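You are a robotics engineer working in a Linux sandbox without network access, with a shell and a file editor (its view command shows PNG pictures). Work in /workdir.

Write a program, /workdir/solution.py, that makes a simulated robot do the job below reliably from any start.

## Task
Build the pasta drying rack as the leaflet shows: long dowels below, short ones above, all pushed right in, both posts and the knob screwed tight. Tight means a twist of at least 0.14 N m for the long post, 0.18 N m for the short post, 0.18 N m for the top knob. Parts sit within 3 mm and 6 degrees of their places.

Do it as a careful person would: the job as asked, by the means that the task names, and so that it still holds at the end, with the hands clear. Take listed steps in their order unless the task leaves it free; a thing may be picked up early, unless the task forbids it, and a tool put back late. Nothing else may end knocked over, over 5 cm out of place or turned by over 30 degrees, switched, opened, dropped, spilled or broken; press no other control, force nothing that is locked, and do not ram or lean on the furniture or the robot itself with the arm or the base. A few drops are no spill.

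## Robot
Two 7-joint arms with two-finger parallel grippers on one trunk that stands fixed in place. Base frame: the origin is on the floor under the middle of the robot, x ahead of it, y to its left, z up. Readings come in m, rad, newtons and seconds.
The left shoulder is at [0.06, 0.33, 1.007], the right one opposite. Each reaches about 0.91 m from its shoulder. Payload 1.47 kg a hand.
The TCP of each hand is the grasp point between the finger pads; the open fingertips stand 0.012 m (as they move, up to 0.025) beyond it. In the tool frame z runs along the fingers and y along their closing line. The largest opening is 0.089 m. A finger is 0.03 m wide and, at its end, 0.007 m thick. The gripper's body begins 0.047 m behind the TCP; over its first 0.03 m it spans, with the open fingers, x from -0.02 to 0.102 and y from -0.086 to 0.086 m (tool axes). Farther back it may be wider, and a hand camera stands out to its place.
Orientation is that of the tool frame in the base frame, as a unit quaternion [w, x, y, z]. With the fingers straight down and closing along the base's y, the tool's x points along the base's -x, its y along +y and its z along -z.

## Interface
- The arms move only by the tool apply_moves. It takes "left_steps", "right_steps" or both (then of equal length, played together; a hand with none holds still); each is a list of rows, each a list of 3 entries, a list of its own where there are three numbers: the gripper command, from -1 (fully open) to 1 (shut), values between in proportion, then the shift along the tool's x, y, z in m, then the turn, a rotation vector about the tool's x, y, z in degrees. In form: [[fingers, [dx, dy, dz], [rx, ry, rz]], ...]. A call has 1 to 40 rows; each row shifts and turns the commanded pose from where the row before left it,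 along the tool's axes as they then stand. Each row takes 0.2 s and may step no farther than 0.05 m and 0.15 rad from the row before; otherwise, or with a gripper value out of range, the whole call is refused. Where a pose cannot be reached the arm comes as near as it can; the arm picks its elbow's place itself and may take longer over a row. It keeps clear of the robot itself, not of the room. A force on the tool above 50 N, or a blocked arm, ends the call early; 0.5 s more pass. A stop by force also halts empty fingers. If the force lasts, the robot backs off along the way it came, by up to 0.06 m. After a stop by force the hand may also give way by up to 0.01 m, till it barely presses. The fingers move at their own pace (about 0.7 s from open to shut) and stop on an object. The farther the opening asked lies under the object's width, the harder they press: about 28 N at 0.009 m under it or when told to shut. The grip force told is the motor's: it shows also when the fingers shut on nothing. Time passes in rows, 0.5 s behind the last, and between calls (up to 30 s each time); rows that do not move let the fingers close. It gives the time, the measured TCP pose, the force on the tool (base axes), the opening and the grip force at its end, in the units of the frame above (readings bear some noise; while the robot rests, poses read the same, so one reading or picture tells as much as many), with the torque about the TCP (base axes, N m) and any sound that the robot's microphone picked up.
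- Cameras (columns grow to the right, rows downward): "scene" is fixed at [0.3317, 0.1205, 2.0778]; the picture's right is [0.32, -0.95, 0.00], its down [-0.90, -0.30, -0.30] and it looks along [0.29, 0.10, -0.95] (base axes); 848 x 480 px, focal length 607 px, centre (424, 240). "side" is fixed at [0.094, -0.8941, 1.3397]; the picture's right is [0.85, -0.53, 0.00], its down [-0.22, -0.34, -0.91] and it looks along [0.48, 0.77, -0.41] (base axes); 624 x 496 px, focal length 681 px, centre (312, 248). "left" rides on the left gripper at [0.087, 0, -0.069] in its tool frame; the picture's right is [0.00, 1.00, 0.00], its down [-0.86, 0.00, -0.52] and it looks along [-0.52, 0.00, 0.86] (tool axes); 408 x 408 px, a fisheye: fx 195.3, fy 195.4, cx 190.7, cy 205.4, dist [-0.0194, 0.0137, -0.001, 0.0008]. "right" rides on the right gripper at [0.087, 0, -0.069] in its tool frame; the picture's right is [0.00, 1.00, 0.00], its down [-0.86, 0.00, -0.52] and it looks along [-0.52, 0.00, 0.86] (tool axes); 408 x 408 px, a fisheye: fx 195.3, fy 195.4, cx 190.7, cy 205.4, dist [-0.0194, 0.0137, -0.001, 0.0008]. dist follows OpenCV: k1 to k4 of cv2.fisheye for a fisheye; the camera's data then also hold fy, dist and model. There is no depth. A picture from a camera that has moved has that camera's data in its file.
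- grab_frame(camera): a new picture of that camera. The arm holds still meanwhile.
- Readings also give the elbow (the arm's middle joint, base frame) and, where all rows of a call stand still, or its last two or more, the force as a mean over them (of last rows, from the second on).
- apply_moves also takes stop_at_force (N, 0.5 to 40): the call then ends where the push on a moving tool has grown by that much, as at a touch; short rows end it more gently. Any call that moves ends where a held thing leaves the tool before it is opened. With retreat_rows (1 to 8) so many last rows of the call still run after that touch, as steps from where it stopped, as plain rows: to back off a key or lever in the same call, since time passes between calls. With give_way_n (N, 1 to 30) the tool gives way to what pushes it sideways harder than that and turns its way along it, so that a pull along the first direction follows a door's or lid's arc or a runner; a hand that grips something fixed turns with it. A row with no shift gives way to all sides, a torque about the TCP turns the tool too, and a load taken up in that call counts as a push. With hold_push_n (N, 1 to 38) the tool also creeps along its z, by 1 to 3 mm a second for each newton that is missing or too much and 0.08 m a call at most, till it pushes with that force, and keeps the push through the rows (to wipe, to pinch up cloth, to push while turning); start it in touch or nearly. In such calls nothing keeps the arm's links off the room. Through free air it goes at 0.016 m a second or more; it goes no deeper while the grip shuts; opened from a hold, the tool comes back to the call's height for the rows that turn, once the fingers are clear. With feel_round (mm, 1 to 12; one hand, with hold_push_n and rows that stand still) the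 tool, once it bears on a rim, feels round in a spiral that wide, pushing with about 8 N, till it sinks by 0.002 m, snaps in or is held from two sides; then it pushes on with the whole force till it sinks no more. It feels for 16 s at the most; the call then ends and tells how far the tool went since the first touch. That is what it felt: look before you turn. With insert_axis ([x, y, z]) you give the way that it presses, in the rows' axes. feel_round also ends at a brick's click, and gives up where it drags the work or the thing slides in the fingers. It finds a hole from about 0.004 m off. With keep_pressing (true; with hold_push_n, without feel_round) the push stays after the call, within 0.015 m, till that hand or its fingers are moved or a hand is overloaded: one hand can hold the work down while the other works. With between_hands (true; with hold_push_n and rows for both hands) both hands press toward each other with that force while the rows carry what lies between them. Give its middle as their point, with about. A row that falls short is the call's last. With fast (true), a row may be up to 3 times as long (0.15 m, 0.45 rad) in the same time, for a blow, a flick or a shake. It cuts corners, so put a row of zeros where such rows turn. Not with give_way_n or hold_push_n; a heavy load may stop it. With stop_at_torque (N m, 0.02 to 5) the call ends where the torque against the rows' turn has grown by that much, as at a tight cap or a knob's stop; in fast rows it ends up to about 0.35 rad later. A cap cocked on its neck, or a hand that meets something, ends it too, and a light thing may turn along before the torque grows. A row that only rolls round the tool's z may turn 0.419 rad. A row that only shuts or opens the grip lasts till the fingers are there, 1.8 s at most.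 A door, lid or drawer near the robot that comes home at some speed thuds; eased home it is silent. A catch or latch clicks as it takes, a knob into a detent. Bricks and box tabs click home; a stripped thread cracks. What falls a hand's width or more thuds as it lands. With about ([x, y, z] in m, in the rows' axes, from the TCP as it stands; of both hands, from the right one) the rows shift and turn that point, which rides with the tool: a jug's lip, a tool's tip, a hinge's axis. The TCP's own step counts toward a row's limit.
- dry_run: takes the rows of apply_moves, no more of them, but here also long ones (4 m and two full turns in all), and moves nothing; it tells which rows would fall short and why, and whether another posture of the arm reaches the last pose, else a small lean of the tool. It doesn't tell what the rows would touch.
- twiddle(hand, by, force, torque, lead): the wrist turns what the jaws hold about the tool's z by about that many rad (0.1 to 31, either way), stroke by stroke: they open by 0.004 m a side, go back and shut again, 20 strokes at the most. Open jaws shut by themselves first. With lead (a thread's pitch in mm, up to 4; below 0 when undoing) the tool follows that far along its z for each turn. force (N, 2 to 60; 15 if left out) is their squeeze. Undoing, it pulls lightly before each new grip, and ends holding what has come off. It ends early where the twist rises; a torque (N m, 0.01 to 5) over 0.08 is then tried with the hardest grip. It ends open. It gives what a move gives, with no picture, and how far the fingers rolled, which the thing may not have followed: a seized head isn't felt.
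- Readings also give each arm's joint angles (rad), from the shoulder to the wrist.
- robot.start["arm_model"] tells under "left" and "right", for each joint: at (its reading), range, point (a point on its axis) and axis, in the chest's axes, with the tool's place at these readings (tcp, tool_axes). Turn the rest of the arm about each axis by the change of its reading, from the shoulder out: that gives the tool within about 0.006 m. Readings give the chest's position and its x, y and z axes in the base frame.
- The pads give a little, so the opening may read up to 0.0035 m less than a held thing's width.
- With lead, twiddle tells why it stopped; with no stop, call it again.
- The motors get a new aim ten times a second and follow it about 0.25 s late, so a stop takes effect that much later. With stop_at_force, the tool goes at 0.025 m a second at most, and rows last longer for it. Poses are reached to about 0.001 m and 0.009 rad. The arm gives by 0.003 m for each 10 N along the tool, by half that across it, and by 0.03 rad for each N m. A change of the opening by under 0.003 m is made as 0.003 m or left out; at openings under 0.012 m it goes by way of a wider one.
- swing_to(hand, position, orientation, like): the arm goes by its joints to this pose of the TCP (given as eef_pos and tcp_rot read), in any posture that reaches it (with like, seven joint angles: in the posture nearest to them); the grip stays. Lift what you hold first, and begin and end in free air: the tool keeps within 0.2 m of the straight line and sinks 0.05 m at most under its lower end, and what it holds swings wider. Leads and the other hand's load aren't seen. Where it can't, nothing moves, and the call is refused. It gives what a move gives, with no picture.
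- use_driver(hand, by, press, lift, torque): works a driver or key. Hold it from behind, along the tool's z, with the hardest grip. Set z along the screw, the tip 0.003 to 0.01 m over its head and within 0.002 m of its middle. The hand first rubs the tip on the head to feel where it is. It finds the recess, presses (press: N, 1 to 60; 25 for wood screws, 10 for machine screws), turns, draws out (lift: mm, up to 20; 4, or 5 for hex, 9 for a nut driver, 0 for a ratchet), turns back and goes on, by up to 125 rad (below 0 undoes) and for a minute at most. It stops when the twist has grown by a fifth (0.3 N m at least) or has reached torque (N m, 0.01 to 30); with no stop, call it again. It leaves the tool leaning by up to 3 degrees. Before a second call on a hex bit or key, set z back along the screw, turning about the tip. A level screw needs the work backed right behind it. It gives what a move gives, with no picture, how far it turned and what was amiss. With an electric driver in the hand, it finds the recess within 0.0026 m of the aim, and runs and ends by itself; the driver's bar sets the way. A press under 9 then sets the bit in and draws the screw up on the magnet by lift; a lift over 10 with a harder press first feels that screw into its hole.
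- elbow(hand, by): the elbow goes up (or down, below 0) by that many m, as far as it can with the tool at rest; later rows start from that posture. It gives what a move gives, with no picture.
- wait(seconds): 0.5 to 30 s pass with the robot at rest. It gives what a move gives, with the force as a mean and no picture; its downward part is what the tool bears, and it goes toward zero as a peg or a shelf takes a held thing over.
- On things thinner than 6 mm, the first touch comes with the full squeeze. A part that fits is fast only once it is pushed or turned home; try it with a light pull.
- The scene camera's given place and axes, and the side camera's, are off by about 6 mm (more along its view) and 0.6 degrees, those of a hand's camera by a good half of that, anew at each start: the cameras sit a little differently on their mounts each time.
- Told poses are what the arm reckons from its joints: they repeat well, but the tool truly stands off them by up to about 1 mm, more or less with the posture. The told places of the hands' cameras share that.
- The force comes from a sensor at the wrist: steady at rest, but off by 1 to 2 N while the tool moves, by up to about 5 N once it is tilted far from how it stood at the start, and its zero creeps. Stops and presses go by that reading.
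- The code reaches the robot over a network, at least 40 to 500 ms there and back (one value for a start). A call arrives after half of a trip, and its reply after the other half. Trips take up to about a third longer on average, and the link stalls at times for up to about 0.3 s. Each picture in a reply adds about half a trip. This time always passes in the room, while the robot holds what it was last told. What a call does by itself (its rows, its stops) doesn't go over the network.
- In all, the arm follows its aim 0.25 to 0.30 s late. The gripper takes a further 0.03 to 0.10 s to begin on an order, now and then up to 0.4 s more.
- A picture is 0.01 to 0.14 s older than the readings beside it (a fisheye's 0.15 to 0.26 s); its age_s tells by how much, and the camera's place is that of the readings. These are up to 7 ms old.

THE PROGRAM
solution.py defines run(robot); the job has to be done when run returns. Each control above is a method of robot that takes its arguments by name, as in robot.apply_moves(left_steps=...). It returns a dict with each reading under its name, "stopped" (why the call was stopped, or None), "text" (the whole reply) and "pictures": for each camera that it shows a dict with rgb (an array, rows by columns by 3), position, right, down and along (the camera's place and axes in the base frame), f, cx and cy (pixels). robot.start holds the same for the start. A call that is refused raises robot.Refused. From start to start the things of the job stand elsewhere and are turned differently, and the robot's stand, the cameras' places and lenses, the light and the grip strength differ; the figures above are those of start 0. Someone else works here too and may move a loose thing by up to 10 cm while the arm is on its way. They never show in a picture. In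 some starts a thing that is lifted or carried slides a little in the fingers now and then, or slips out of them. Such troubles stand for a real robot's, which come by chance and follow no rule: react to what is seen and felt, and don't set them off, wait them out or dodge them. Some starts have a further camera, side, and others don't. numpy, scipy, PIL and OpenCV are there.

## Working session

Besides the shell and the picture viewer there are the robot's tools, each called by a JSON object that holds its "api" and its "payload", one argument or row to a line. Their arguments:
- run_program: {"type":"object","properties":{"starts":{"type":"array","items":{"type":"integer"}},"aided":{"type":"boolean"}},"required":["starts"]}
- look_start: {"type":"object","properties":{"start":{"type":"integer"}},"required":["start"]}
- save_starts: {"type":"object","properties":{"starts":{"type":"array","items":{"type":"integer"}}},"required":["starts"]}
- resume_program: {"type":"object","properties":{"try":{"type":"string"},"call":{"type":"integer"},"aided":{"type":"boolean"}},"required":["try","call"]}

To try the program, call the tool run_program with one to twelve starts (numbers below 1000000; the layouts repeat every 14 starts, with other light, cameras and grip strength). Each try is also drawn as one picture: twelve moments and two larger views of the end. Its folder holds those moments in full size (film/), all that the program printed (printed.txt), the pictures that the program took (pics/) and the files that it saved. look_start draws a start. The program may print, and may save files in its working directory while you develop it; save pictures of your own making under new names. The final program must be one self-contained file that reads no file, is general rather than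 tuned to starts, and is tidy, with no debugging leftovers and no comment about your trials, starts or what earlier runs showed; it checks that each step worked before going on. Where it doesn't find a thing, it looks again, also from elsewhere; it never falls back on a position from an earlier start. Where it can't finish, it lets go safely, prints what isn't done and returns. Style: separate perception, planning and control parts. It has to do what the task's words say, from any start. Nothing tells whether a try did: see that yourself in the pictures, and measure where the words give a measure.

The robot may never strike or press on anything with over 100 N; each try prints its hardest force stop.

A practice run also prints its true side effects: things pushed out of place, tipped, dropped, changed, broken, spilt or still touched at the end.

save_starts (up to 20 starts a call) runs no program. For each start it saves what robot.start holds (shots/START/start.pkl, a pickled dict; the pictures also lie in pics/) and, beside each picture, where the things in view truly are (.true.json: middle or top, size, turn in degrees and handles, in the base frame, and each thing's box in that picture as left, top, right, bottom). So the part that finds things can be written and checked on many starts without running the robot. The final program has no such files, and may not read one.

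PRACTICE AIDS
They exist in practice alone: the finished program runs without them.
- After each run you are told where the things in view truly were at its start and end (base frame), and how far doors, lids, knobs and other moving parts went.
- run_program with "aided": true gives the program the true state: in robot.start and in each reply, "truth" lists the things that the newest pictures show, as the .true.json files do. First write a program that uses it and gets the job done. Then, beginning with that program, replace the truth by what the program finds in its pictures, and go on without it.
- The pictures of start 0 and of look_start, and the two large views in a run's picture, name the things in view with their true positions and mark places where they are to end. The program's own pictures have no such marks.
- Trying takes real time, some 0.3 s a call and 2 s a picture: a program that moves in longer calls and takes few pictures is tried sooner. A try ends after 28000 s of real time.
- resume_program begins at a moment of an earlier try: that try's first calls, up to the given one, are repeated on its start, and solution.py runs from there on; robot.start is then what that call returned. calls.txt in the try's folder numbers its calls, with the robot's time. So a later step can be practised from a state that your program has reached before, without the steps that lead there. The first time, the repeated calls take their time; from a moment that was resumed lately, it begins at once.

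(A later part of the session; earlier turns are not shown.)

```bash
cd /workdir && sed -n 305,380p dev/src/50_job.py; cat dev/src/30_plan.py
```

```text
        hand.travel(at_height(place, hand.place[2]), axes)
        hand.settle(place + UP * 0.05, axes)
        hand.move(place - UP * 0.015, step=0.005, stop_at_force=4)
        hand.move(*hand.pose)
        hand.open(2 * held.kind.radius + 0.02)
        hand.held = None
        self.rise(hand)

    def spy(self, hand, part):
        """Looks at a loose part and notes where it is. Tells how far that is from where it was."""
        view = self.eyes.look(hand.side).without(self.rack.things[part.kind.wood == 'light':])
        found = self.eyes.track(view, part)
        if found is None:
            self.loose.remove(part)
            raise Trouble(f'the {part.kind.name} is not where it was')
        moved = np.linalg.norm(found.centre - part.centre)
        part.place, part.axis = found.place, found.axis
        return moved

    def check_load(self, hand):
        """Looks at the held part and the rack: from above, and from the side with the other hand's camera.
        The second view is moved so that it shows the rack in the same place. Gives the first view."""
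        rack, other = self.rack, self.hands[-hand.sign]
        hand.check_grip()
        by_stud = not hand.held.kind.lies
        middle, aside = (hand.load.centre + rack.at(rack.top)) / 2, hand.pose[1][:, 1]
        self.rise(other)
        other.travel(at_height(middle, hand.place[2] + 0.01) - 0.15 * aside * np.sign(aside[0]),
                     tool_axes(40 * hand.sign, 40))
        views = [self.watch_rack(hand, by_stud), self.eyes.look(other.side)]
        views[1].told_place += rack.place - self.eyes.rack_place(views[1], rack, by_stud)
        hand.check_grip()
        alike = [thing for thing in rack.things if thing.kind.lies and hand.held.kind.wood == 'light']
        hand.held = self.eyes.measure_load([view.without(alike) for view in views], hand).into(*hand.pose)
        if not handy(hand.held):
            raise Trouble(f'the {hand.held.kind.name} has slid too far in the fingers')
        return views[0]

    # -- posts, hubs and the knob

    def mount(self, kind, dowel=None):
        """Sets a part onto the top of the stack. A hub is for the given kind of dowels."""
        rack = self.rack
        side = 1 if sum(self.side_of(part) for part in self.loose if part.kind is dowel) > 0 else -1
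        if not (self.missing(kind) and self.is_on_top(kind)):
            hand = self.fetch(kind, side if dowel else 0)
            self.set_on(hand)
            if not self.eyes.on_top(self.eyes.look(self.hands[-hand.sign].side), rack, kind):
                raise Trouble(f'the {kind.name} has not stayed on the rack')
        rack.add(kind)
        if dowel:
            rack.tiers.append(Tier(dowel, side, rack.handle.centre[2]))

    def is_on_top(self, kind):
        """Whether a part that is missing has landed in its place."""
        hand, middle = self.hands[1], self.rack.at(self.rack.rest_for(kind) + kind.middle)
        self.park(self.hands[-1])
        hand.travel(*pose_at(at_height(middle, self.cruise) - 0.17 * bearing(-50), -50), opening=0.08)
        return self.eyes.on_top(self.watch_rack(hand), self.rack, kind)

    def set_on(self, hand):
        """Lowers the held part onto the stud, feeling for it round about if need be, and lets go."""
        rack, kind = self.rack, hand.held.kind
        heading, rest = -40 * hand.sign, rack.rest_for(kind)

        def holding_at(z, offset=0.0):
            axes = tool_axes(heading, pitch_for(hand.held))
            return rack.at(z) + offset - axes @ hand.held.place, axes

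        in_sight = heading + (180 if pitch_for(hand.held) < 65 else 120 * hand.sign)
        place, axes = holding_at(rack.top + 0.04, (0.05 + kind.radius) * bearing(in_sight))
        self.rise(hand, place[2] - 0.04)
        hand.travel(place, axes)
        self.check_load(hand)
        if hand.move(*holding_at(rack.top + 0.025), stop_at_force=6):
            raise Trouble(f'the {kind.name} has touched the rack')
# ---------------------------------------------------------------- planning

WORK_X = 0.595      # the rack is built this far ahead, where a hand can also point straight down at it
PITCH = 45.0
FACING = 94         # degrees to the side of its hand, at which a dowel goes in
PALM_PITCH = 82     # of the hand that pushes on a dowel's end
HOLDER_ANGLE = 55   # degrees between a dowel's hole and the heading of the hand that holds the hub
WRIST_RANGE = 155   # degrees to either side, for screwing


def tool_axes(heading, pitch=PITCH):
    """Tool axes with the fingers tipped by pitch from straight down toward the heading, camera uppermost."""
    return turn('z', heading) @ turn('y', -pitch) @ np.diag([1.0, -1.0, -1.0])


def pose_at(point, heading, pitch=PITCH):
    """The pose that has the middle of the pads at a point."""
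    axes = tool_axes(heading, pitch)
    return point - axes @ PAD, axes


def holding_pose(centre, heading):
    """The pose that holds a hub a little above its middle, so that the fingers pass between its dowels."""
    return pose_at(centre + 0.002 * bearing(heading) + 0.004 * UP, heading)


def sways(direction):
    """Ways to lean a dowel that jams in its hole, each with its size in degrees. Most are toward the robot,
    the way in which a hard push rolls the hub between the holder's fingers."""
    for aside, up in ((0, 0), (2.5, 0), (5, 0), (1, 1.5), (1, -1.5), (-2, 0), (7.5, 0), (4, 3), (4, -3), (0, 0)):
        vector = aside * np.sign(direction) * UP + up * bearing(direction - 90)
        yield np.hypot(aside, up), rotation_matrix(np.radians(vector))


def went_home(way, force):
    """Whether a push took a dowel through the whole tight stretch of its hole, and ended on something hard."""
    way, force = np.array(way), np.array(force)
    sliding = force[way < way[-1] - 0.0015].max(initial=0)
    return way[-1] - way[np.argmax(force > 5)] > FIT_LENGTH - 0.0015 and force[-1] > max(sliding + 4, 22)


def pitch_for(held):
    """The pitch at which a held dowel lies level, or any other held part stands upright."""
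    x, _, z = held.axis
    return np.degrees(np.arctan2(z, x) if held.kind.lies else np.arctan2(x, -z))


def handy(held):
    """Whether a part sits in the fingers so that it can be fitted."""
    if held.kind.lies:
        return 35 < pitch_for(held) < 70 and (held.place - PAD) @ held.axis + held.kind.top > 0.04
    return 20 < pitch_for(held) < 105


def clearance(place, axes, opening, obstacles):
    """How near the hand comes to the obstacles on its way straight down to a pose."""
    camera = np.array(list(product((0.06, 0.1), (-0.03, 0, 0.03), (-0.07,))))
    wrist = np.array(list(product((-0.05, 0, 0.05), (-0.05, 0, 0.05), np.arange(-0.3, -0.14, 0.03))))
    points = place + np.concatenate(gripper_boxes(opening) + [camera, wrist]) @ axes.T
    points = points + np.arange(0, 0.28, 0.014)[:, None, None] * UP
    return min([obstacle.distance(points).min() for obstacle in obstacles], default=1.0)


class Grasp:
    """A way to take a loose part. A lying part may be taken with a skew: the fingers then turn it as they shut."""

    def __init__(self, hand, kind, heading, pitch=PITCH, skew=0.0, aside=0.0, flaw=0.0):
        self.hand, self.heading, self.pitch, self.skew = hand, heading + skew, pitch, skew
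        self.along = kind.grip + aside
        self.opening = min(kind.opening + 0.0008 * abs(skew), 0.085)
        self.flaw = flaw + 0.0005 * abs(skew)       # counts like so much less room round the fingers

    def pose(self, part, rise=0.0):
        heading = self.heading + part.lying * wrap(angle_of(part.axis) + self.skew - self.heading, 180)
        return pose_at(part.place + part.axis * self.along + UP * rise, heading, self.pitch)


def grasps(hand, part, flaw, bias):
    """Ways for a hand to take a part. Those after which it cannot fit the part only serve to put it in a better place."""
    kind, outward = part.kind, angle_of(part.place - hand.chain.shoulder)
    if not part.lying:
        for aside in range(-45, 46, 15):
            yield Grasp(hand, kind, outward + aside, flaw=flaw + 1e-4 * abs(aside - bias))
        return
    for sense, skew in product((1, -1), (0, 20, -20, 40, -40)):
        heading, slope = angle_of(sense * part.axis), np.degrees(np.arcsin(sense * part.axis[2]))
        turned = 1e-4 * abs(wrap(heading - outward))
        if kind.lies or sense > 0 or not kind.stub:
            for pitch in (PITCH,) if kind.lies else (0, 10):
                yield Grasp(hand, kind, heading, pitch + slope, skew, flaw=flaw + turned + 1e-5 * pitch)
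        for share, pitch in product((0, 0.35, -0.35), (PITCH, 15)):
            yield Grasp(hand, kind, heading, pitch, skew, kind.middle - kind.grip + share * kind.length,
                        flaw + 0.2 + turned + 0.03 * abs(share))


def best_grasp(ways, part, loose, rack):
    """Of the ways that are in reach and keep off the rack, the one with the most room; or None."""
    def room(grasp, obstacles):
        return clearance(*grasp.pose(part), grasp.opening, obstacles)

    near = [other for other in loose if np.linalg.norm(other.centre - part.centre) < 0.2]
    best, merit = None, -1.0
    for grasp in sorted(ways, key=lambda each: each.flaw):
        if 0.03 - grasp.flaw < merit:
            break
        rack_room = room(grasp, rack.things[1:])
        score = min(room(grasp, near), rack_room, 0.03) - grasp.flaw
        if score > merit and rack_room > 0.004 and all(
                grasp.hand.chain.posture(*grasp.pose(part, rise)) is not None for rise in (0, 0.14)):
            best, merit = grasp, score
    return best


def survey_poses(hub, side):
    """Poses over a hub in its tray, from which a hand camera sees the parts from many sides."""
    over = np.array([WORK_X - 0.02, hub.place[1] - side * 0.05, hub.place[2] + 0.22])
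    poses = [(over, tool_axes(heading, 0)) for heading in (-100, 100, 0)]
    for offset, heading in (((0.06, 0.07 * side, 0), -55 * side), ((0.04, -0.07 * side, 0), 15 * side),
                            ((0.14, 0, 0.02), -15 * side)):
        poses.append((over + offset, tool_axes(heading)))
    return poses


class Chain:
    """Kinematics of one arm, and routes for it in joint space."""
    REST = np.array([0.0, 0.3, 0.0, 1.6, 0.0, 0.6, 0.0])
    STIFF = np.array([0.6, 0.5, 0.8, 0.1, 0.7, 0.2, 0.15])
    LONGEST_LEG = 1.1

    def __init__(self, start, side):
        model = start['arm_model'][side]
        axes, chest = np.array(start['chest axes']).T, np.array(start['chest position'])
        self.zero, self.limits = np.array(model['at']), np.array(model['range'])
        self.points = np.array(model['point']) @ axes.T + chest
        self.axes = np.array(model['axis']) @ axes.T
        self.axes /= np.linalg.norm(self.axes, axis=1)[:, None]
        self.tcp = axes @ np.array(model['tcp']) + chest
        self.tool = Rotation.from_matrix(axes @ np.array(model['tool_axes']).T).as_matrix()
        self.shoulder = self.points[1]

    def forward(self, joints):
        """The TCP, the tool axes, and a point and a direction of every joint."""
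        frame, shift, points, axes = np.eye(3), np.zeros(3), [], []
        for point, axis, angle in zip(self.points, self.axes, joints - self.zero):
            points.append(frame @ point + shift)
            axes.append(frame @ axis)
            step = rotation_matrix(axis * angle)
            shift = shift + frame @ (point - step @ point)
            frame = frame @ step
        return frame @ self.tcp + shift, frame @ self.tool, np.array(points), np.array(axes)

    def solve(self, place, axes, seed, rest=None):
        """Joints for a pose, leaning toward rest, and the distance by which they miss it."""
        joints = np.array(seed, float)
        rest = joints.copy() if rest is None else rest
        for left in range(70, 0, -1):
            tcp, tool, points, joint_axes = self.forward(joints)
            error = np.r_[place - tcp, 0.3 * rotation_vector(axes @ tool.T)]
            jacobian = np.vstack([np.cross(joint_axes, tcp - points).T, 0.3 * joint_axes.T])
            step = jacobian.T @ np.linalg.solve(jacobian @ jacobian.T + 1e-4 * np.eye(6), error)
            if left > 12:
                swivel = np.linalg.svd(jacobian)[2][-1]
                step += 0.4 * swivel * (swivel @ (self.STIFF * (rest - joints)))
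            step *= min(1.0, 0.3 / (np.abs(step).max() + 1e-9))
            joints = np.clip(joints + step, self.limits[:, 0] + 0.03, self.limits[:, 1] - 0.03)
        return joints, float(np.linalg.norm(error))

    def posture(self, place, axes):
        """The usual posture for a pose, or None if the pose is out of reach."""
        joints, miss = self.solve(place, axes, self.REST, self.REST)
        return joints if miss < 0.001 else None

    def route(self, first, last, splits=4):
        """Postures from first to last, in legs that are short and keep near the straight line."""
        begin, end = self.forward(first)[0], self.forward(last)[0]
        middle = (first + last) / 2
        place, axes = self.forward(middle)[:2]
        straight = np.linalg.norm(place - (begin + end) / 2) < 0.04 and place[2] > min(begin[2], end[2]) - 0.015
        if splits == 0 or (straight and np.abs(last - first).max() < self.LONGEST_LEG):
            return [last]
        middle = self.solve((begin + end) / 2, axes, middle)[0]
        return self.route(first, middle, splits - 1) + self.route(middle, last, splits - 1)
```

```bash
cd /workdir && cat dev/src/40_control.py; cat dev/hook.py; cat dev/mk.py; cat dev/lg.sh
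```

```text
# ---------------------------------------------------------------- control

def only_lost_touch(stopped):
    """Whether a call ended only because something left a hand's fingers. The grip is checked by its width."""
    return stopped is not None and 'left the tool' in stopped


class Body:
    """The robot with its newest readings."""

    def __init__(self, robot):
        self.robot = robot
        self.readings = robot.start
        self.hands = {side: Hand(self, side) for side in ('left', 'right')}

    def call(self, control, **arguments):
        """Tells why the call ended early, if it did."""
        reply = getattr(self.robot, control)(**arguments)
        if 'left_eef_pos' in reply:
            self.readings = reply
        return reply['stopped'] or ('out of reach' if 'out of reach' in reply['text'] else None)

    def picture(self, camera):
        """Pictures lag behind the readings, so the arms come to rest first."""
        self.call('wait', seconds=0.5)
        return self.robot.grab_frame(camera=camera)['pictures'][camera]

    def step_both(self, aims):
        """Takes both hands to their aims together, given as {hand: (place, axes)}. Tells why they were stopped."""
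        count = max(len(hand.line_to(*aim)) for hand, aim in aims.items())
        rows = {hand.side + '_steps': hand.rows_between([hand.aim] + hand.line_to(*aim, count=count))
                for hand, aim in aims.items()}
        stopped = self.call('apply_moves', **rows)
        for hand, aim in aims.items():
            hand.aim = hand.pose if stopped else aim
        return stopped


class Hand:
    """One arm with its gripper. It keeps track of the commanded pose, from which all rows start."""
    WIDEST = 0.089

    def __init__(self, body, side):
        self.body, self.side = body, side
        self.sign = 1 if side == 'left' else -1
        self.chain = Chain(body.robot.start, side)
        self.aim = self.pose
        self.anchor = None  # the pose in which the fingers last shut
        self.tare = np.zeros(3)     # what the force sensor last read in free air
        self.held = None    # the loose part between the pads, in the tool frame
        self.fingers = 1.0 if self.reading('finger_force') > 5 else self.command_for(self.width)

    def reading(self, name):
        return np.array(self.body.readings[f'{self.side}_{name}'], float)

    @property
    def pose(self):
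        w, x, y, z = self.reading('tcp_rot')
        return self.reading('eef_pos'), Rotation.from_quat([x, y, z, w]).as_matrix()

    @property
    def place(self):
        return self.reading('eef_pos')

    @property
    def width(self):
        return float(self.reading('grip_width'))

    @property
    def joints(self):
        return self.reading('joint angles')

    @property
    def wrist(self):
        """The last joint's angle in degrees, counted in the sense in which a screw goes in."""
        return np.degrees(self.joints[6]) * np.sign(self.chain.axes[6] @ self.chain.tool[:, 2])

    @property
    def force(self):
        return self.reading('contact_force') - self.tare

    @property
    def torque(self):
        return self.reading('ft_torque')

    @property
    def load(self):
        return self.held.out_of(*self.pose)

    def grips(self, width):
        return self.fingers > 0.99 and -0.004 < self.width - width < 0.002

    def check_grip(self):
        kind = self.held.kind
        if not self.grips(2 * kind.radius):
            self.held = None
            raise Trouble(f'the {kind.name} has slipped out of the fingers')

    def command_for(self, opening):
        return float(np.clip(1 - 2 * opening / self.WIDEST, -1, 1))

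    def rows_between(self, poses):
        rows = []
        for (place, axes), (next_place, next_axes) in zip(poses, poses[1:]):
            rows.append([self.fingers, (axes.T @ (next_place - place)).tolist(),
                         np.degrees(rotation_vector(axes.T @ next_axes)).tolist()])
        return rows

    def line_to(self, place, axes, step=0.04, count=None):
        begin, begin_axes = self.aim
        vector = rotation_vector(begin_axes.T @ axes)
        count = count or int(max(np.linalg.norm(place - begin) / step, np.linalg.norm(vector) / 0.13)) + 1
        return [(begin + (place - begin) * t, begin_axes @ rotation_matrix(vector * t))
                for t in np.linspace(0, 1, count + 1)[1:]]

    def follow(self, poses, **options):
        """Goes through the poses, one row each. Tells why it was stopped, if it was."""
        for first in range(0, len(poses), 40):
            part = poses[first:first + 40]
            rows = self.rows_between([self.aim] + part)
            stopped = self.body.call('apply_moves', **{self.side + '_steps': rows}, **options)
            self.aim = self.pose if stopped else part[-1]
            if stopped:
                return stopped
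        return None

    def move(self, place, axes=None, step=0.04, **options):
        axes = self.aim[1] if axes is None else axes
        stopped = self.follow(self.line_to(place, axes, step), **options)
        return self.follow(self.line_to(place, axes, step), **options) if only_lost_touch(stopped) else stopped

    def shift(self, offset, **options):
        return self.move(self.aim[0] + offset, **options)

    def roll(self, degrees, sink=0.0, **options):
        """Turns about the tool's z, and sinks along it early in the turn."""
        (place, axes), count = self.aim, int(abs(degrees) / 20) + 1
        return self.follow([(place + axes[:, 2] * sink * min(1, 3 * i / count), axes @ turn('z', degrees * i / count))
                            for i in range(1, count + 1)], **options)

    def corrected(self, place, axes, gain=1.0):
        """The aim that makes up for the way in which the arm stands off the pose."""
        now, now_axes = self.pose
        lag = rotation_matrix(0.7 * gain * rotation_vector(axes @ now_axes.T))
        return self.aim[0] + gain * (place - now), lag @ self.aim[1]

    def settle(self, place, axes, point=PAD):
        """Goes to a pose in free air, so that a point that rides with the tool is as exact as the arm can have it."""
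        self.move(place, axes)
        for _ in range(2):
            if np.linalg.norm(self.place - place + (self.pose[1] - axes) @ point) > 0.0005:
                self.move(*self.corrected(place, axes, 0.8))
        if np.linalg.norm(self.place - place) > 0.003:
            raise Trouble(f'the {self.side} arm does not get to {np.round(place, 3)}')
        self.tare = self.reading('contact_force')

    def rest(self, rows=1):
        self.follow([self.aim] * rows)

    def open(self, opening):
        self.fingers = self.command_for(opening)
        self.rest()

    def close(self):
        self.fingers = 1.0
        self.rest()
        self.anchor = self.pose

    def swing(self, joints, splits=2):
        """One leg of a route. If the robot refuses it, it goes in halves, and at last in a straight line."""
        aim = self.chain.forward(joints)[:2]
        x, y, z, w = Rotation.from_matrix(aim[1]).as_quat()
        try:
            stopped = self.body.call('swing_to', hand=self.side, position=aim[0].tolist(),
                                     orientation=[w, x, y, z], like=joints.tolist())
        except self.body.robot.Refused:
            if splits == 0:
                return self.move(*aim)
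            return self.swing((self.joints + joints) / 2, splits - 1) or self.swing(joints, splits - 1)
        self.aim = self.pose if stopped else aim
        return stopped

    def travel(self, place, axes, opening=None):
        """Goes by the joints to the usual posture for a pose."""
        posture = self.chain.posture(place, axes)
        if posture is None:
            raise Trouble(f'{np.round(place, 3)} is out of reach of the {self.side} arm')
        for joints in self.chain.route(self.joints, posture):
            stopped = self.swing(joints)
            if only_lost_touch(stopped):
                stopped = self.swing(joints)
            if stopped:
                raise Trouble(f'the {self.side} arm was stopped on its way: {stopped}')
        if opening is not None and abs(opening - self.width) > 0.003:
            self.open(opening)


class Squeeze:
    """Two hands close in on each other in short steps. The holder stays at its anchor, though both arms give;
    the other hand keeps in line with a pose, giving a little to the side. Notes the way gone and the force after each step."""

    def __init__(self, hand, holder, place, axes, out):
        """out points from the holder to the other hand."""
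        self.hand, self.holder, self.axes, self.out = hand, holder, axes, out
        self.begin = place + out * ((self.reached - place) @ out)
        self.way, self.force = [0.0], [0.0]
        self.steady = 26    # N, above which the holder only holds still

    @property
    def yielded(self):
        return self.holder.place - self.holder.anchor[0]

    @property
    def reached(self):
        """Where the hand would be if the holder were right at its anchor."""
        return self.hand.place - self.yielded

    def step(self, push, lean=np.eye(3)):
        """One step toward a push in N, leaning about the holder's pads. Tells whether another may follow."""
        hand, holder, (anchor, anchor_axes) = self.hand, self.holder, self.holder.anchor
        stride = np.clip(0.0006 * (push - self.force[-1]), -0.002, 0.004)
        place, axes = swung((self.begin - self.out * (self.way[-1] + stride), self.axes), anchor + anchor_axes @ PAD, lean)
        place = place + 0.0004 * (hand.force - self.out * (hand.force @ self.out))
        if self.force[-1] < self.steady:
            aims = {hand: hand.corrected(place, axes), holder: holder.corrected(anchor + self.out * stride, anchor_axes)}
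        else:
            aims = {hand: hand.corrected(place + self.yielded - self.out * stride, axes)}
        stopped = hand.body.step_both(aims)
        self.way.append((self.begin - self.reached) @ self.out)
        self.force.append(hand.force @ self.out)
        if stopped and holder in aims and 'blocked' in stopped:
            self.steady, stopped = -np.inf, None
        return len(self.way) < 45 and (not stopped or only_lost_touch(stopped))

    def till_stalled(self, push, lean, farthest):
        """Goes on till the whole push makes no more way. Tells whether it ended so."""
        while self.step(push, lean) and self.way[-1] < farthest:
            if self.force[-1] > push - 3 and self.way[-1] - self.way[-2] < 0.0006:
                return True
        return False

    def ease_off(self):
        hand, holder, end = self.hand, self.holder, self.begin - self.out * self.way[-1]
        hand.body.step_both({hand: (end, self.axes), holder: holder.anchor})
        end = end + self.out * ((self.reached - end) @ self.out)
        hand.body.step_both({hand: hand.corrected(end, self.axes, 0.8), holder: holder.corrected(*holder.anchor, 0.8)})


# ---------------------------------------------------------------- DEV
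import base64, io, pickle, sys, time
np.set_printoptions(precision=1, suppress=True, linewidth=250)
KIND = {'drying rack foot': FOOT, 'hub': HUB, 'long post': LONG_POST, 'short post': SHORT_POST, 'top knob': KNOB, 'long dowel': LONG_DOWEL, 'short dowel': SHORT_DOWEL}
import builtins
LOG = open('log.txt', 'w')
def print(*a, **k):
    builtins.print(*a, **k, file=LOG, flush=True)
    if str(a[0]).startswith(('Could', 'Giving', 'The rack', 'calls')): builtins.print(' '.join(map(str, a))[:160])
class D: calls = 0; T = None; n = 0; t = 0; job = None
class Proxy:
    def __init__(s, r): s.r = r; s.start = r.start; s.Refused = r.Refused
    def __getattr__(s, n):
        f = getattr(s.r, n)
        def g(**a):
            try: r = f(**a)
            except s.Refused as e: print('   ! refused', n, str(e)[:100]); raise
            D.calls += 1; D.t = r.get('time', D.t)
            if n == 'grab_frame': D.T = r.get('truth'); D.pic = r['pictures'][a['camera']]
            extra = [l for l in r['text'].split('\n') if l and not l.startswith(('stops so far', 'left_', 'right_', 'time', 'chest', 'left joints', 'right joints', 'truth'))]
            extra = [e for e in extra if not (('stop_at_force' in a or 'stop_at_torque' in a) and ('as was asked' in e or 'torque' in e))]
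            if extra and n != 'grab_frame': print('   !', n, D.t, [e[:150] for e in extra])
            return r
        return g
def truth_of(thing):
    c = [t for t in D.T or [] if KIND.get(t['name']) is thing.kind]
    if not c: return None, None
    def place(t): return np.array(t['centre']) - (0 if thing.kind.lies else thing.axis * thing.kind.top / 2)
    t = min(c, key=lambda t: np.linalg.norm(place(t) - thing.place)); return place(t), t
def err(tag, thing):
    if thing is None: print('   ', tag, 'None'); return
    p, t = truth_of(thing); s = f'   {tag} #{D.n} {thing.kind.name}' + (f' sup {thing.support:.2f}' if thing.support else '')
    if p is None: print(s, thing.place * 1000); return
    s += f' err {(thing.place - p) * 1000}'
    if thing.kind.lies: s += f" dyaw {wrap(angle_of(thing.axis) - t['yaw'] - 90, 180):.1f} slope {np.degrees(thing.axis[2]):.1f}"
    elif abs(thing.axis[2]) < 0.9999: s += f" lean {np.degrees(np.arccos(thing.axis[2])):.1f}"
    if t['tilt'] != (90 if thing.kind.lies else 0): s += f" TILT {t['tilt']}"
    print(s)
def patch(cls, name):
    def deco(f):
        old = getattr(cls, name); new = lambda *a, **k: f(old, *a, **k)
        setattr(cls, name, staticmethod(new) if isinstance(cls.__dict__[name], staticmethod) else new)
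    return deco
class P(pickle.Pickler):
    def persistent_id(s, o): return o.name if isinstance(o, Kind) else ('cls', o.__name__) if o in (Thing, Tier, Rack) else None
    def persistent_id(s, o):
        if isinstance(o, Kind): return o.name
        if isinstance(o, type) and o in (Thing, Tier, Rack): return o.__name__
class U(pickle.Unpickler):
    def persistent_load(s, n): return {**{k.name: k for k in KIT}, 'Thing': Thing, 'Tier': Tier, 'Rack': Rack}[n]
def state(job):
    b = io.BytesIO(); P(b).dump({'job': {k: v for k, v in vars(job).items() if k not in ('body', 'eyes', 'hands', 'scene')}, 'eyes': {k: v for k, v in vars(job.eyes).items() if k not in ('body', 'sweeps')},
        'hands': {s: {k: v for k, v in vars(h).items() if k not in ('body', 'chain')} for s, h in job.hands.items()}}); return b.getvalue()
@patch(Eyes, 'look')
def _(old, s, camera):
    v = old(s, camera); D.n += 1; v.n = D.n
    pic = dict(D.pic, rgb=cv2.imencode('.png', np.asarray(D.pic['rgb']))[1])
    pickle.dump({'pic': pic, 'camera': camera, 'state': {k: x for k, x in s.body.readings.items() if k not in ('pictures', 'arm_model', 'text')}, 'truth': D.T, 'job': state(D.job), 'by': [sys._getframe(i).f_code.co_name for i in (2, 3)]}, open(f'v{D.n:03d}.pkl', 'wb'))
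    return v
@patch(Eyes, 'track')
def _(old, s, *a, **k):
    t = old(s, *a, **k); err('track', t); return t
@patch(Eyes, 'rack_place')
def _(old, s, view, rack, *a, **k):
    r = old(s, view, rack, *a, **k); part = rack.parts[-1]; part.place[:2] = r[:2]; p, t = truth_of(part)
    print('    rack', f'#{view.n}', *([] if p is None else [np.round(p[:2] * 1000).astype(int), (r - p)[:2] * 1000]))
    return r
@patch(Eyes, 'measure_load')
def _(old, view, hand):
    before = hand.load; t = old(view, hand); print('    load moved', (t.place - before.place) * 1000, end=''); err('', t); return t
@patch(Eyes, 'calibrate')
def _(old, s, camera, *a):
    parts, table = old(s, camera, *a); m = s.mounts[camera]; print('   mount', camera, m[:3] * 1000, np.round(np.degrees(m[3:]), 2).tolist(), 'table %.4f' % table)
    for p in parts: err('calib', p)
    return parts, table
@patch(Eyes, 'set_table')
def _(old, s, z):
    old(s, z); print('    table %.4f' % z, {c: (np.round(m[:3] * 1000, 1).tolist(), np.round(np.degrees(m[3:]), 2).tolist()) for c, m in s.mounts.items()})
@patch(Job, 'hole_near')
def _(old, s, *a):
    r = old(s, *a); t = truth_of(s.rack.hub(s.rack.tiers[-1]))[1]; print('    hole %.1f' % r, t and 'err %.1f' % wrap(r - t['yaw'], 90)); return r
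@patch(Squeeze, 'step')
def _(old, s, *a):
    r = old(s, *a)
    if s.force[-1] > 20: s.note = 'F %s yield %s' % (np.round(s.hand.force).astype(int), np.round(s.yielded * 1000).astype(int))
    return r
@patch(Squeeze, 'ease_off')
def _(old, s):
    print('    press', getattr(s, 'note', ''), ' '.join('%.1f/%.0f' % (d * 1000, f) for d, f in zip(s.way[1:], s.force[1:]))); old(s); print('    eased', (s.holder.place - s.holder.anchor[0]) * 1000, s.holder.force, 'w %.1f' % (s.holder.width * 1000))
@patch(Job, 'twist_home')
def _(old, hand, *a):
    r = old(hand, *a); print('    twist %.2f' % r, hand.force, 'q7 %.2f' % hand.joints[6]); return r
@patch(Hand, 'roll')
def _(old, h, deg, *a, **k):
    w = h.wrist; r = old(h, deg, *a, **k)
    if 'stop_at_torque' in k: print('    stroke %.0f' % (h.wrist - w), np.round(h.force).astype(int), 'stop' if r else '')
    return r
@patch(View, 'spokes')
def _(old, v, centre, length, angles):
    r = old(v, centre, length, angles); T = [t for t in D.T or [] if 'dowel' in t['name'] and abs(t['centre'][2] - centre[2]) < 0.02]
    print('    spokes', r and round(r, 1), T and r is not None and 'err %.1f' % wrap(angles[0] + r - np.mean([angles[0] + wrap(t['yaw'] - angles[0], 90) for t in T]), 90)); return r
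_fit = fit
def fit(things, *a, **k):
    r = _fit(things, *a, **k)
    if sys._getframe(1).f_code.co_name == 'on_top': err('on', things[0])
    return r
@patch(Hand, 'move')
def _(old, h, place, *a, **k):
    r = old(h, place, *a, **k)
    if 'stop_at_force' in k and (r or np.linalg.norm(h.force) > 3): print('    guarded', h.side[0], 'stop' if r else 'end', 'short by', (h.place - place) * 1000, 'F', h.force)
    return r
@patch(Eyes, 'newest_dowel')
def _(old, views, rack):
    d = old(views, rack); tier = rack.tiers[-1]; p, t = truth_of(d); h, ht = truth_of(rack.hub(tier))
    print('    OUT %.1f' % (rack.sticks_out(d) * 1000) + (' sag %.1f' % -np.degrees(d.axis[2]) if len(views) > 1 else ''), *([] if p is None or h is None else ['true %.1f tilt %d yaw %.0f' % ((np.linalg.norm((p - h)[:2]) - tier.home) * 1000, t['tilt'], wrap(t['yaw'] - ht['yaw'], 90))])); return d
@patch(Eyes, 'pin_down')
def _(old, s, views, guess):
    t = old(s, views, guess); print('    guess', guess.centre * 1000, 'lying' if guess.lying else 'up', '%.2f' % guess.support, end=''); err('pin', t)
    if t: print('    axis', np.round(t.axis, 2).tolist(), t.centre * 1000)
    return t
@patch(Job, 'choose')
def _(old, s, *a):
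    p, g = old(s, *a)
    if g.flaw > 0.008 or abs(g.pitch - 45) > 1: print('    grasp', g.hand.side, 'h %.0f p %.0f skew %.0f along %.3f flaw %.3f' % (g.heading, g.pitch, g.skew, g.along, g.flaw))
    return p, g
@patch(Job, 'lay_down')
def _(old, s, hand, side):
    old(s, hand, side); print('    laid down at', hand.place * 1000)
@patch(Job, 'draw_rack')
def _(old, s):
    print('    DRAW from', s.rack.place * 1000); old(s); print('    DRAWN to', s.rack.place * 1000)
@patch(Job, 'stagger_error')
def _(old, *a):
    r = old(*a); print('    stagger %.1f' % r); return r
@patch(Job, 'steps')
def _(old, job):
    D.job = job
    if RESUME:
        st = U(io.BytesIO(base64.b64decode(RESUME))).load(); vars(job).update(st['job']); vars(job.eyes).update(st['eyes'])
        for s, h in job.hands.items(): vars(h).update(st['hands'][s])
    def wrapped(i, name, action):
        def f(*a):
            print(f'== {i} {name} call {D.calls} t {D.t:.0f} cpu {time.process_time():.0f}')
            D.step = i
            if not job.tries: open(f's{i:02d}.state', 'wb').write(state(job))
            return action(*a)
        return f
    return [(n, wrapped(i, n, a), *r) for i, (n, a, *r) in enumerate(old(job))][FIRST:LAST]
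_run = run
def run(robot):
    D.calls = CALL0; _run(Proxy(robot)); print('calls', D.calls, 't', D.t)
    if D.job.spot is not None: print('spot', D.job.spot * 1000)
"""mk.py final | mk.py dev [last] | mk.py resume RUN step [last]"""
import sys,glob,re,base64
src=''.join(open(f).read() for f in sorted(glob.glob('/workdir/dev/src/*.py')))
src=re.sub(r'\n{4,}','\n\n\n',src)
a=sys.argv[1:]
if a[0]!='final':
    first,last,res,call=0,None,None,0
    if a[0]=='dev' and len(a)>1: last=int(a[1])
    if a[0]=='resume':
        d=f'/workdir/runs/{a[1]}'; first=int(a[2]); last=int(a[3]) if len(a)>3 else None
        res=base64.b64encode(open(f'{d}/s{first:02d}.state','rb').read()).decode()
        call=int(re.search(rf'== {first} .*? call (\d+)',open(d+'/log.txt').read()).group(1)); print(d,'call',call)
    src+=f'\nFIRST, LAST, RESUME, CALL0 = {first}, {last}, {res!r}, {call}\n'+open('/workdir/dev/hook.py').read()
    import os
    if os.path.exists('/workdir/dev/extra.py'): src+=open('/workdir/dev/extra.py').read(); print('with extra')
open('/workdir/solution.py','w').write(src); compile(src,'s','exec')
# lg.sh RUN START [from step]
awk -v f=${3:-0} '/^== /{on=($2>=f)} on' /workdir/runs/$1_start$2/log.txt | sed 's/  */ /g; s/\[ /[/g; s/ \]/]/g; s/track //; s/ sup / /; s/ err / /; s/ cpu [0-9]*//; s/long /L/; s/short /S/; s/guarded //; s/short by//' | awk '/^==/{printf "\n%s |", $0; next} {printf "%s;", $0}' | cut -c1-${4:-900}; echo
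```

```bash
cd /workdir && sed -n 1,290p dev/src/20_percep.py
```

```text
# ---------------------------------------------------------------- perception

TABLE_GREEN = 0.15      # by how much the logarithm of its green exceeds that of its red and blue


def ramp(values, low, high):
    return np.clip((values - low) / (high - low), 0, 1).astype(np.float32)


class View:
    """A picture, its camera, and maps of where it shows light and dark wood."""

    def __init__(self, picture, mount, grippers=()):
        """The mount is the camera's shift and turn off its told pose, in its own axes."""
        self.mount = mount
        self.told_place = np.array(picture['position'], float)
        self.told_axes = Rotation.from_matrix(
            np.array([picture['right'], picture['down'], picture['along']], float).T).as_matrix()
        self.focal = np.array([picture['f'], picture.get('fy', picture['f'])], float)
        self.centre = np.array([picture['cx'], picture['cy']], float)
        self.fisheye = np.array(picture['dist'], float) if picture.get('model') == 'fisheye' else None
        self.rgb = cv2.GaussianBlur(np.asarray(picture['rgb'], np.float32), (0, 0), 0.6)
        self.classify()
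        self.free = np.full(self.rgb.shape[:2], 2, np.float32)    # how far each pixel's line of sight is free
        if self.fisheye is not None:
            rows, columns = np.indices(self.free.shape)
            self.free[np.hypot(columns - self.centre[0], rows - self.centre[1]) > 1.02 * self.focal[0]] = 0
        for place, axes, opening in grippers:
            for box in gripper_boxes(opening):
                self.hide(place + box @ axes.T)

    def classify(self):
        """The colours are first balanced on the green of the table."""
        red, green, blue = np.log(self.rgb + 6).transpose(2, 0, 1)
        warmth, greenness = red - blue, cv2.GaussianBlur(green - (red + blue) / 2, (0, 0), 0.7)
        glaring = ramp(self.rgb[..., 0], 235, 250) * ramp(warmth, 0.06, 0.14)
        table = (greenness > 0.06) & (greenness < 0.25) & (np.abs(warmth - 0.05) < 0.25) & (green > np.log(60))
        if table.mean() > 0.02:
            table &= np.abs(greenness - np.percentile(greenness[table], 60)) < 0.035
            warmth, greenness = warmth - np.median(warmth[table]), greenness - np.median(greenness[table]) + TABLE_GREEN
        self.green = (greenness > 0.09) & (np.abs(warmth) < 0.18) & (green > np.log(50))
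        wood = ramp(warmth, 0.13, 0.31) * ramp(warmth / 2 - greenness, 0.0, 0.1)
        light = ramp(greenness - 0.06 * warmth, -0.045, -0.005)
        self.wood = {'light': np.maximum(wood * light, glaring * ramp(warmth, 0.04, 0.12)), 'dark': wood * (1 - light)}

    def hide(self, points, only_behind=True):
        """Blanks what lies behind a convex body with these points, or all that lies in line with it."""
        points = points[unit(points - self.place) @ self.axes[:, 2] > 0.25]
        if len(points) > 3:
            hull = cv2.convexHull(np.round(self.project(points)).astype(np.int32))
            covered = cv2.dilate(cv2.fillConvexPoly(np.zeros_like(self.free), hull, 1), np.ones((5, 5))) > 0
            distance = np.linalg.norm(points.mean(axis=0) - self.place) if only_behind else 0
            self.free = np.where(covered, np.minimum(self.free, distance), self.free).astype(np.float32)

    def without(self, things):
        """The same view, with these things blanked."""
        view = copy.copy(self)
        for thing in things:
            view.hide(thing.outline(self.place)[0], only_behind=False)
        return view

    def clear(self, pixels, points):
        """Whether points that show at these pixels are in clear view."""
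        return self.sample(self.free, pixels) > np.linalg.norm(points - self.place, axis=-1)

    def shows(self, thing):
        """The share of a thing's outline that is in clear view."""
        points = thing.outline(self.place)[0]
        return self.clear(self.project(points), points).mean()

    @property
    def place(self):
        return self.told_place + self.told_axes @ self.mount[:3]

    @property
    def axes(self):
        return self.told_axes @ rotation_matrix(self.mount[3:])

    def bend(self, angle):
        return angle * (1 + sum(k * angle ** (2 * i + 2) for i, k in enumerate(self.fisheye)))

    def project(self, points):
        local = (points - self.place) @ self.axes
        flat, depth = local[..., :2], local[..., 2:]
        if self.fisheye is None:
            return self.centre + self.focal * flat / depth
        off = np.linalg.norm(flat, axis=-1, keepdims=True) + 1e-12
        return self.centre + self.focal * flat / off * self.bend(np.arctan2(off, depth))

    def rays(self, pixels):
        flat = (np.asarray(pixels, float) - self.centre) / self.focal
        off = np.linalg.norm(flat, axis=-1, keepdims=True) + 1e-12
        if self.fisheye is None:
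            angle = np.arctan(off)
        else:
            angle = off
            for _ in range(5):
                angle = angle + off - self.bend(angle)
        return np.concatenate([flat / off * np.sin(angle), np.cos(angle)], -1) @ self.axes.T

    def on_level(self, pixels, z):
        rays = self.rays(pixels)
        return self.place + rays * (z - self.place[2]) / np.minimum(rays[..., 2:], -0.05)

    @staticmethod
    def sample(image, pixels):
        grid = np.asarray(pixels, np.float32)
        flat = grid.reshape(-1, grid.shape[-2], 2)
        values = cv2.remap(image, flat, None, cv2.INTER_LINEAR, borderMode=cv2.BORDER_CONSTANT)
        return values.reshape(grid.shape[:-1] + image.shape[2:])

    def edges(self, thing, reach):
        """Follows a thing's outline. Gives its points that are in clear view, the outward directions,
        how far out (as an angle) the wood's edge lies from each, and whether there is one."""
        points, across = thing.outline(self.place, min(0.005, 0.014 * np.linalg.norm(thing.centre - self.place)))
        pixels = self.project(points)
        outward = self.project(points + 1e-4 * across) - pixels
        per_pixel = 1e-4 / np.linalg.norm(outward, axis=1) / np.linalg.norm(points - self.place, axis=1)
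        steps = np.arange(-reach - 3, reach + 3.1, 0.5)
        lines = pixels[:, None] + steps[:, None] * unit(outward)[:, None]
        clear = self.clear(lines, points[:, None])
        colour, wood = self.sample(self.rgb, lines), self.sample(self.wood[thing.kind.wood], lines)
        change = np.linalg.norm(colour[:, 8:-4] - colour[:, 4:-8], axis=2)
        leaves = np.maximum(wood[:, 1:-11], wood[:, 3:-9]) - np.minimum(wood[:, 9:-3], wood[:, 11:-1])
        score = np.sqrt(change) * leaves * clear[:, 3:-9] * clear[:, 9:-3]
        peak = (change[:, 1:-1] >= change[:, :-2]) & (change[:, 1:-1] > change[:, 2:])
        best = np.argmax(score[:, 1:-1] * peak, axis=1) + 1
        row = np.arange(len(points))
        before, here, after = (change[row, best + i] for i in (-1, 0, 1))
        offset = steps[6 + best] + 0.25 * np.clip((before - after) / np.minimum(before - 2 * here + after, -1e-3), -2, 2)
        found = peak[row, best - 1] & (leaves[row, best] > 0.3) & (score[row, best] > 1.2)
        seen = clear[:, len(steps) // 2 - 3:len(steps) // 2 + 4].all(axis=1)
        seen &= (points - thing.place) @ thing.axis > thing.kind.shaded
        return points[seen], across[seen], (offset * per_pixel)[seen], found[seen]

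    def search(self, kind, level, allowed, lying):
        """Things of a kind with their centres on a level that suit the wood in the picture, the best first.
        allowed tells for an array of places which of them count."""
        wood, block = self.wood[kind.wood], 16 if self.fisheye is None else 24
        soft = cv2.GaussianBlur(wood, (0, 0), 0.7)
        filled = cv2.dilate(wood, np.ones((1, 1) if kind.wood == 'light' else (15, 15), np.uint8))
        pixels = np.argwhere((filled > 0.6) | (self.free < 1))[:, ::-1]
        pixels = pixels[(pixels.sum(axis=1) % 2 == 0)]
        pixels = pixels[allowed(self.on_level(pixels, level))]
        cells = pixels[:, 0] // block * 1000 + pixels[:, 1] // block
        hits = []
        for cell in np.unique(cells):
            group = pixels[cells == cell]
            middle = group.mean(axis=0)
            centre = self.on_level(middle, level)
            for axis in [bearing(a) for a in range(0, 180, 4)] if lying else [UP]:
                points, across = Thing(kind, centre - axis * kind.middle, axis).outline(self.place, 0.008)
                inner, outer = (group[:, None] + self.project(points + across * gap) - middle for gap in (-0.004, 0.004))
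                clear = self.clear(inner, points) & self.clear(outer, points)
                contrast = clear * (self.sample(soft, inner) - self.sample(soft, outer))
                scores = contrast.sum(axis=1) / np.maximum(clear.sum(axis=1), 0.6 * len(points))
                hits.append((scores.max(), group[np.argmax(scores)], axis))
        things = []
        for score, pixel, axis in sorted(hits, key=lambda hit: -hit[0]):
            thing = Thing(kind, self.on_level(pixel, level) - axis * kind.middle, axis)
            if score > 0.3 and len(things) < 16 and all(separation(thing, other) > kind.radius + 0.005 for other in things):
                things.append(thing)
        return things

    def stretch(self, dowel):
        """Follows the wood along a lying dowel's axis. Gives its middle, its length, and whether both ends show."""
        along = np.arange(-0.15, 0.15, 0.001)
        middles = dowel.centre + along[:, None] * dowel.axis
        aside = unit(np.cross(dowel.axis, middles - self.place))
        wood = [self.sample(self.wood['light'], self.project(middles + gap * aside))
                for gap in (-0.011, -0.002, 0.0, 0.002, 0.011)]
        ridge = np.max(wood[1:4], axis=0) - np.minimum(wood[0], wood[4])
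        clear = self.clear(self.project(middles), middles)
        gain = (ridge - 0.4 * np.percentile(ridge[np.abs(along) < 0.05], 70)) * clear
        total = np.cumsum(np.where(gain < 0, 2 * gain, gain) - 0.01)
        last = np.argmax(total - np.minimum.accumulate(total))
        first = np.argmin(total[:last + 1])
        whole = clear[max(first - 6, 0)] and clear[min(last + 6, len(along) - 1)]
        return (middles[first] + middles[last]) / 2, along[last] - along[first], whole

    def contrast(self, thing, shifts):
        """For each shift of a thing: how much more wood lies just inside its outline than just outside,
        summed over the points in clear view, and the number of these points."""
        points, across = thing.outline(self.place, 0.008)
        inner, outer = (self.project(points + across * gap + shifts[:, None]) for gap in (-0.002, 0.002))
        clear = self.clear(inner, points) & self.clear(outer, points)
        wood = self.wood[thing.kind.wood]
        return np.array([(clear * (self.sample(wood, inner) - self.sample(wood, outer))).sum(axis=1), clear.sum(axis=1)])

    def stud(self, guess):
        """The bright end of a stud within a few millimetres of the guess, or None."""
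        steps = np.linspace(-0.004, 0.004, 21)
        places = guess + np.stack(np.meshgrid(steps, steps, [-0.0015]), -1).reshape(-1, 1, 3)
        rim = np.array([bearing(angle_of(self.place - guess) + angle) for angle in range(60, 301, 20)])
        inner, outer = (self.sample(self.rgb[..., 2], self.project(places + rim * r)) for r in (0.0028, 0.0056))
        contrast = np.sqrt(np.maximum(inner - outer, 0) / (inner + 6)).mean(axis=1) ** 2
        return places[contrast > 0.85 * contrast.max(), 0].mean(axis=0) if contrast.max() > 0.35 else None

    def hole(self, hub):
        """The direction of the hub's hole that faces the camera, or None if there is no dark spot."""
        angles = angle_of(self.place - hub.place) + np.arange(-52, 52.1, 0.5)
        ring = np.exp(2j * np.pi * np.arange(16) / 16)
        spots = np.r_[ring * 0.002, ring * (HOLE_RADIUS - 0.001), ring * (HOLE_RADIUS + 0.0015)]
        round_ = np.radians(angles)[:, None] + np.arcsin(spots.real / HUB.radius)
        brightness = np.log(self.rgb.mean(axis=2) + 6)
        darkness = []
        for rise in np.linspace(-0.003, 0.003, 7):
            wall = [np.cos(round_) * HUB.radius, np.sin(round_) * HUB.radius, spots.imag + rise + 0 * round_]
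            pixels = self.project(hub.centre + np.stack(wall, -1))
            values = self.sample(brightness, pixels)
            around = np.minimum(values[:, 32:], np.median(values[:, 32:], axis=1, keepdims=True))
            in_view = self.clear(pixels, hub.centre)[:, :16].mean(axis=1) > 0.6
            darkness.append((around.mean(axis=1) - values[:, :32].mean(axis=1)) * in_view)
        darkness = np.max(darkness, axis=0)
        return float(angles[darkness > 0.9 * darkness.max()].mean()) if darkness.max() > 0.2 else None

    def spokes(self, centre, length, angles):
        """By how many degrees the dowels round a centre are turned against the angles, or None if they don't show."""
        turns = np.arange(-35, 35.1, 0.5)
        out = np.array([[bearing(angle + each) for angle in angles] for each in turns])[:, :, None]
        middles = centre + out * np.linspace(0.04, length, 24)[:, None]
        aside = unit(np.cross(out, middles - self.place))
        contrast = sum(weight * self.sample(self.wood['light'], self.project(middles + gap * aside))
                       for gap, weight in ((-0.003, 0.5), (0.003, 0.5), (-0.0075, -0.5), (0.0075, -0.5)))
        clear = self.clear(self.project(middles), middles)
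        score = (contrast * clear).sum(axis=(1, 2)) / np.maximum(clear.sum(axis=(1, 2)), 10 * len(angles))
        best = (score > 0.8 * score.max()) & (np.abs(turns - turns[np.argmax(score)]) < 5)
        return float(turns[best].mean()) if score.max() > 0.35 else None


def separation(thing, other):
    """How far a thing's centre lies from the nearest point on the other's axis."""
    offset = thing.centre - other.centre
    along = np.clip(offset @ other.axis, -other.kind.length / 2, other.kind.length / 2)
    return np.linalg.norm(offset - along * other.axis)


def doubt(shifts, turns=(0, 0, 0), heading=0.0):
    """How far a thing may be off: along the heading, across it and upward (m), and about these (rad)."""
    frame = turn('z', heading)
    return block_diag(frame * shifts, frame * turns)


def on_its_level(thing):
    return doubt((0.02, 0.02, 0.0005), (0, 0, 0.1 * thing.lying))


def fit(things, views, doubts, reach=6, mount=None, rise=0.0):
    """Moves the things till their outlines lie on the edges in the views.

    Each outline may also swell by a fraction of a pixel. If the mount of the views is given, it is corrected
    too. All things may be off in height together by about rise; how far they have risen is returned.
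    """
    shared = 7 * len(things)
    spread = block_diag(*[block_diag(each, 0.4) for each in doubts],
                        np.diag([0.004] * 3 + [0.006] * 3) * (mount is not None), rise)
    moved = np.zeros(shared + 7)
    for reach in (reach, reach, max(reach // 2, 3), 3, 2, 2):
        rows, gaps, owners, seen = [], [], [], np.zeros(len(things))
        for view in views:
            eye, axes, focal = view.place, view.axes, view.focal[0]
            for i, thing in enumerate(things):
                points, across, offsets, found = view.edges(thing, reach)
                seen[i] += len(points)
                points, across = points[found], across[found]
                distance = np.linalg.norm(points - eye, axis=1, keepdims=True)
                row = np.zeros((len(points), shared + 7))
                row[:, 7 * i:7 * i + 3] = across / distance
                row[:, 7 * i + 3:7 * i + 6] = np.cross(points - thing.centre, across) / distance
                row[:, 7 * i + 6] = 1 / focal
                row[:, shared:shared + 3] = -across @ axes / distance
                row[:, shared + 3:shared + 6] = np.cross(across, (points - eye) / distance) @ axes
                row[:, -1:] = across[:, 2:] / distance
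                rows.append(row * focal)
                gaps.append(offsets[found] * focal - (spread @ moved)[7 * i + 6])
                owners.append(np.full(len(points), i))
        rows, gaps, owners = np.concatenate(rows) @ spread, np.concatenate(gaps), np.concatenate(owners)
        step = np.zeros_like(moved)
        for width in (reach / 2, reach / 3, 0.8, 0.6):
            weights = 1 / (1 + ((gaps - rows @ step) / width) ** 2) ** 2
            step = np.linalg.solve(rows.T @ (rows * weights[:, None]) + np.eye(len(step)),
                                   rows.T @ (weights * gaps) - moved)
        close = np.abs(gaps - rows @ step) < 1.0
        moved += step
        step = spread @ step
        for i, thing in enumerate(things):
            centre = thing.centre + step[7 * i:7 * i + 3] + UP * step[-1]
            thing.axis = rotation_matrix(step[7 * i + 3:7 * i + 6]) @ thing.axis
            thing.place = centre - thing.axis * thing.kind.middle
            thing.support = close[owners == i].sum() / max(seen[i], 10 * len(views))
```

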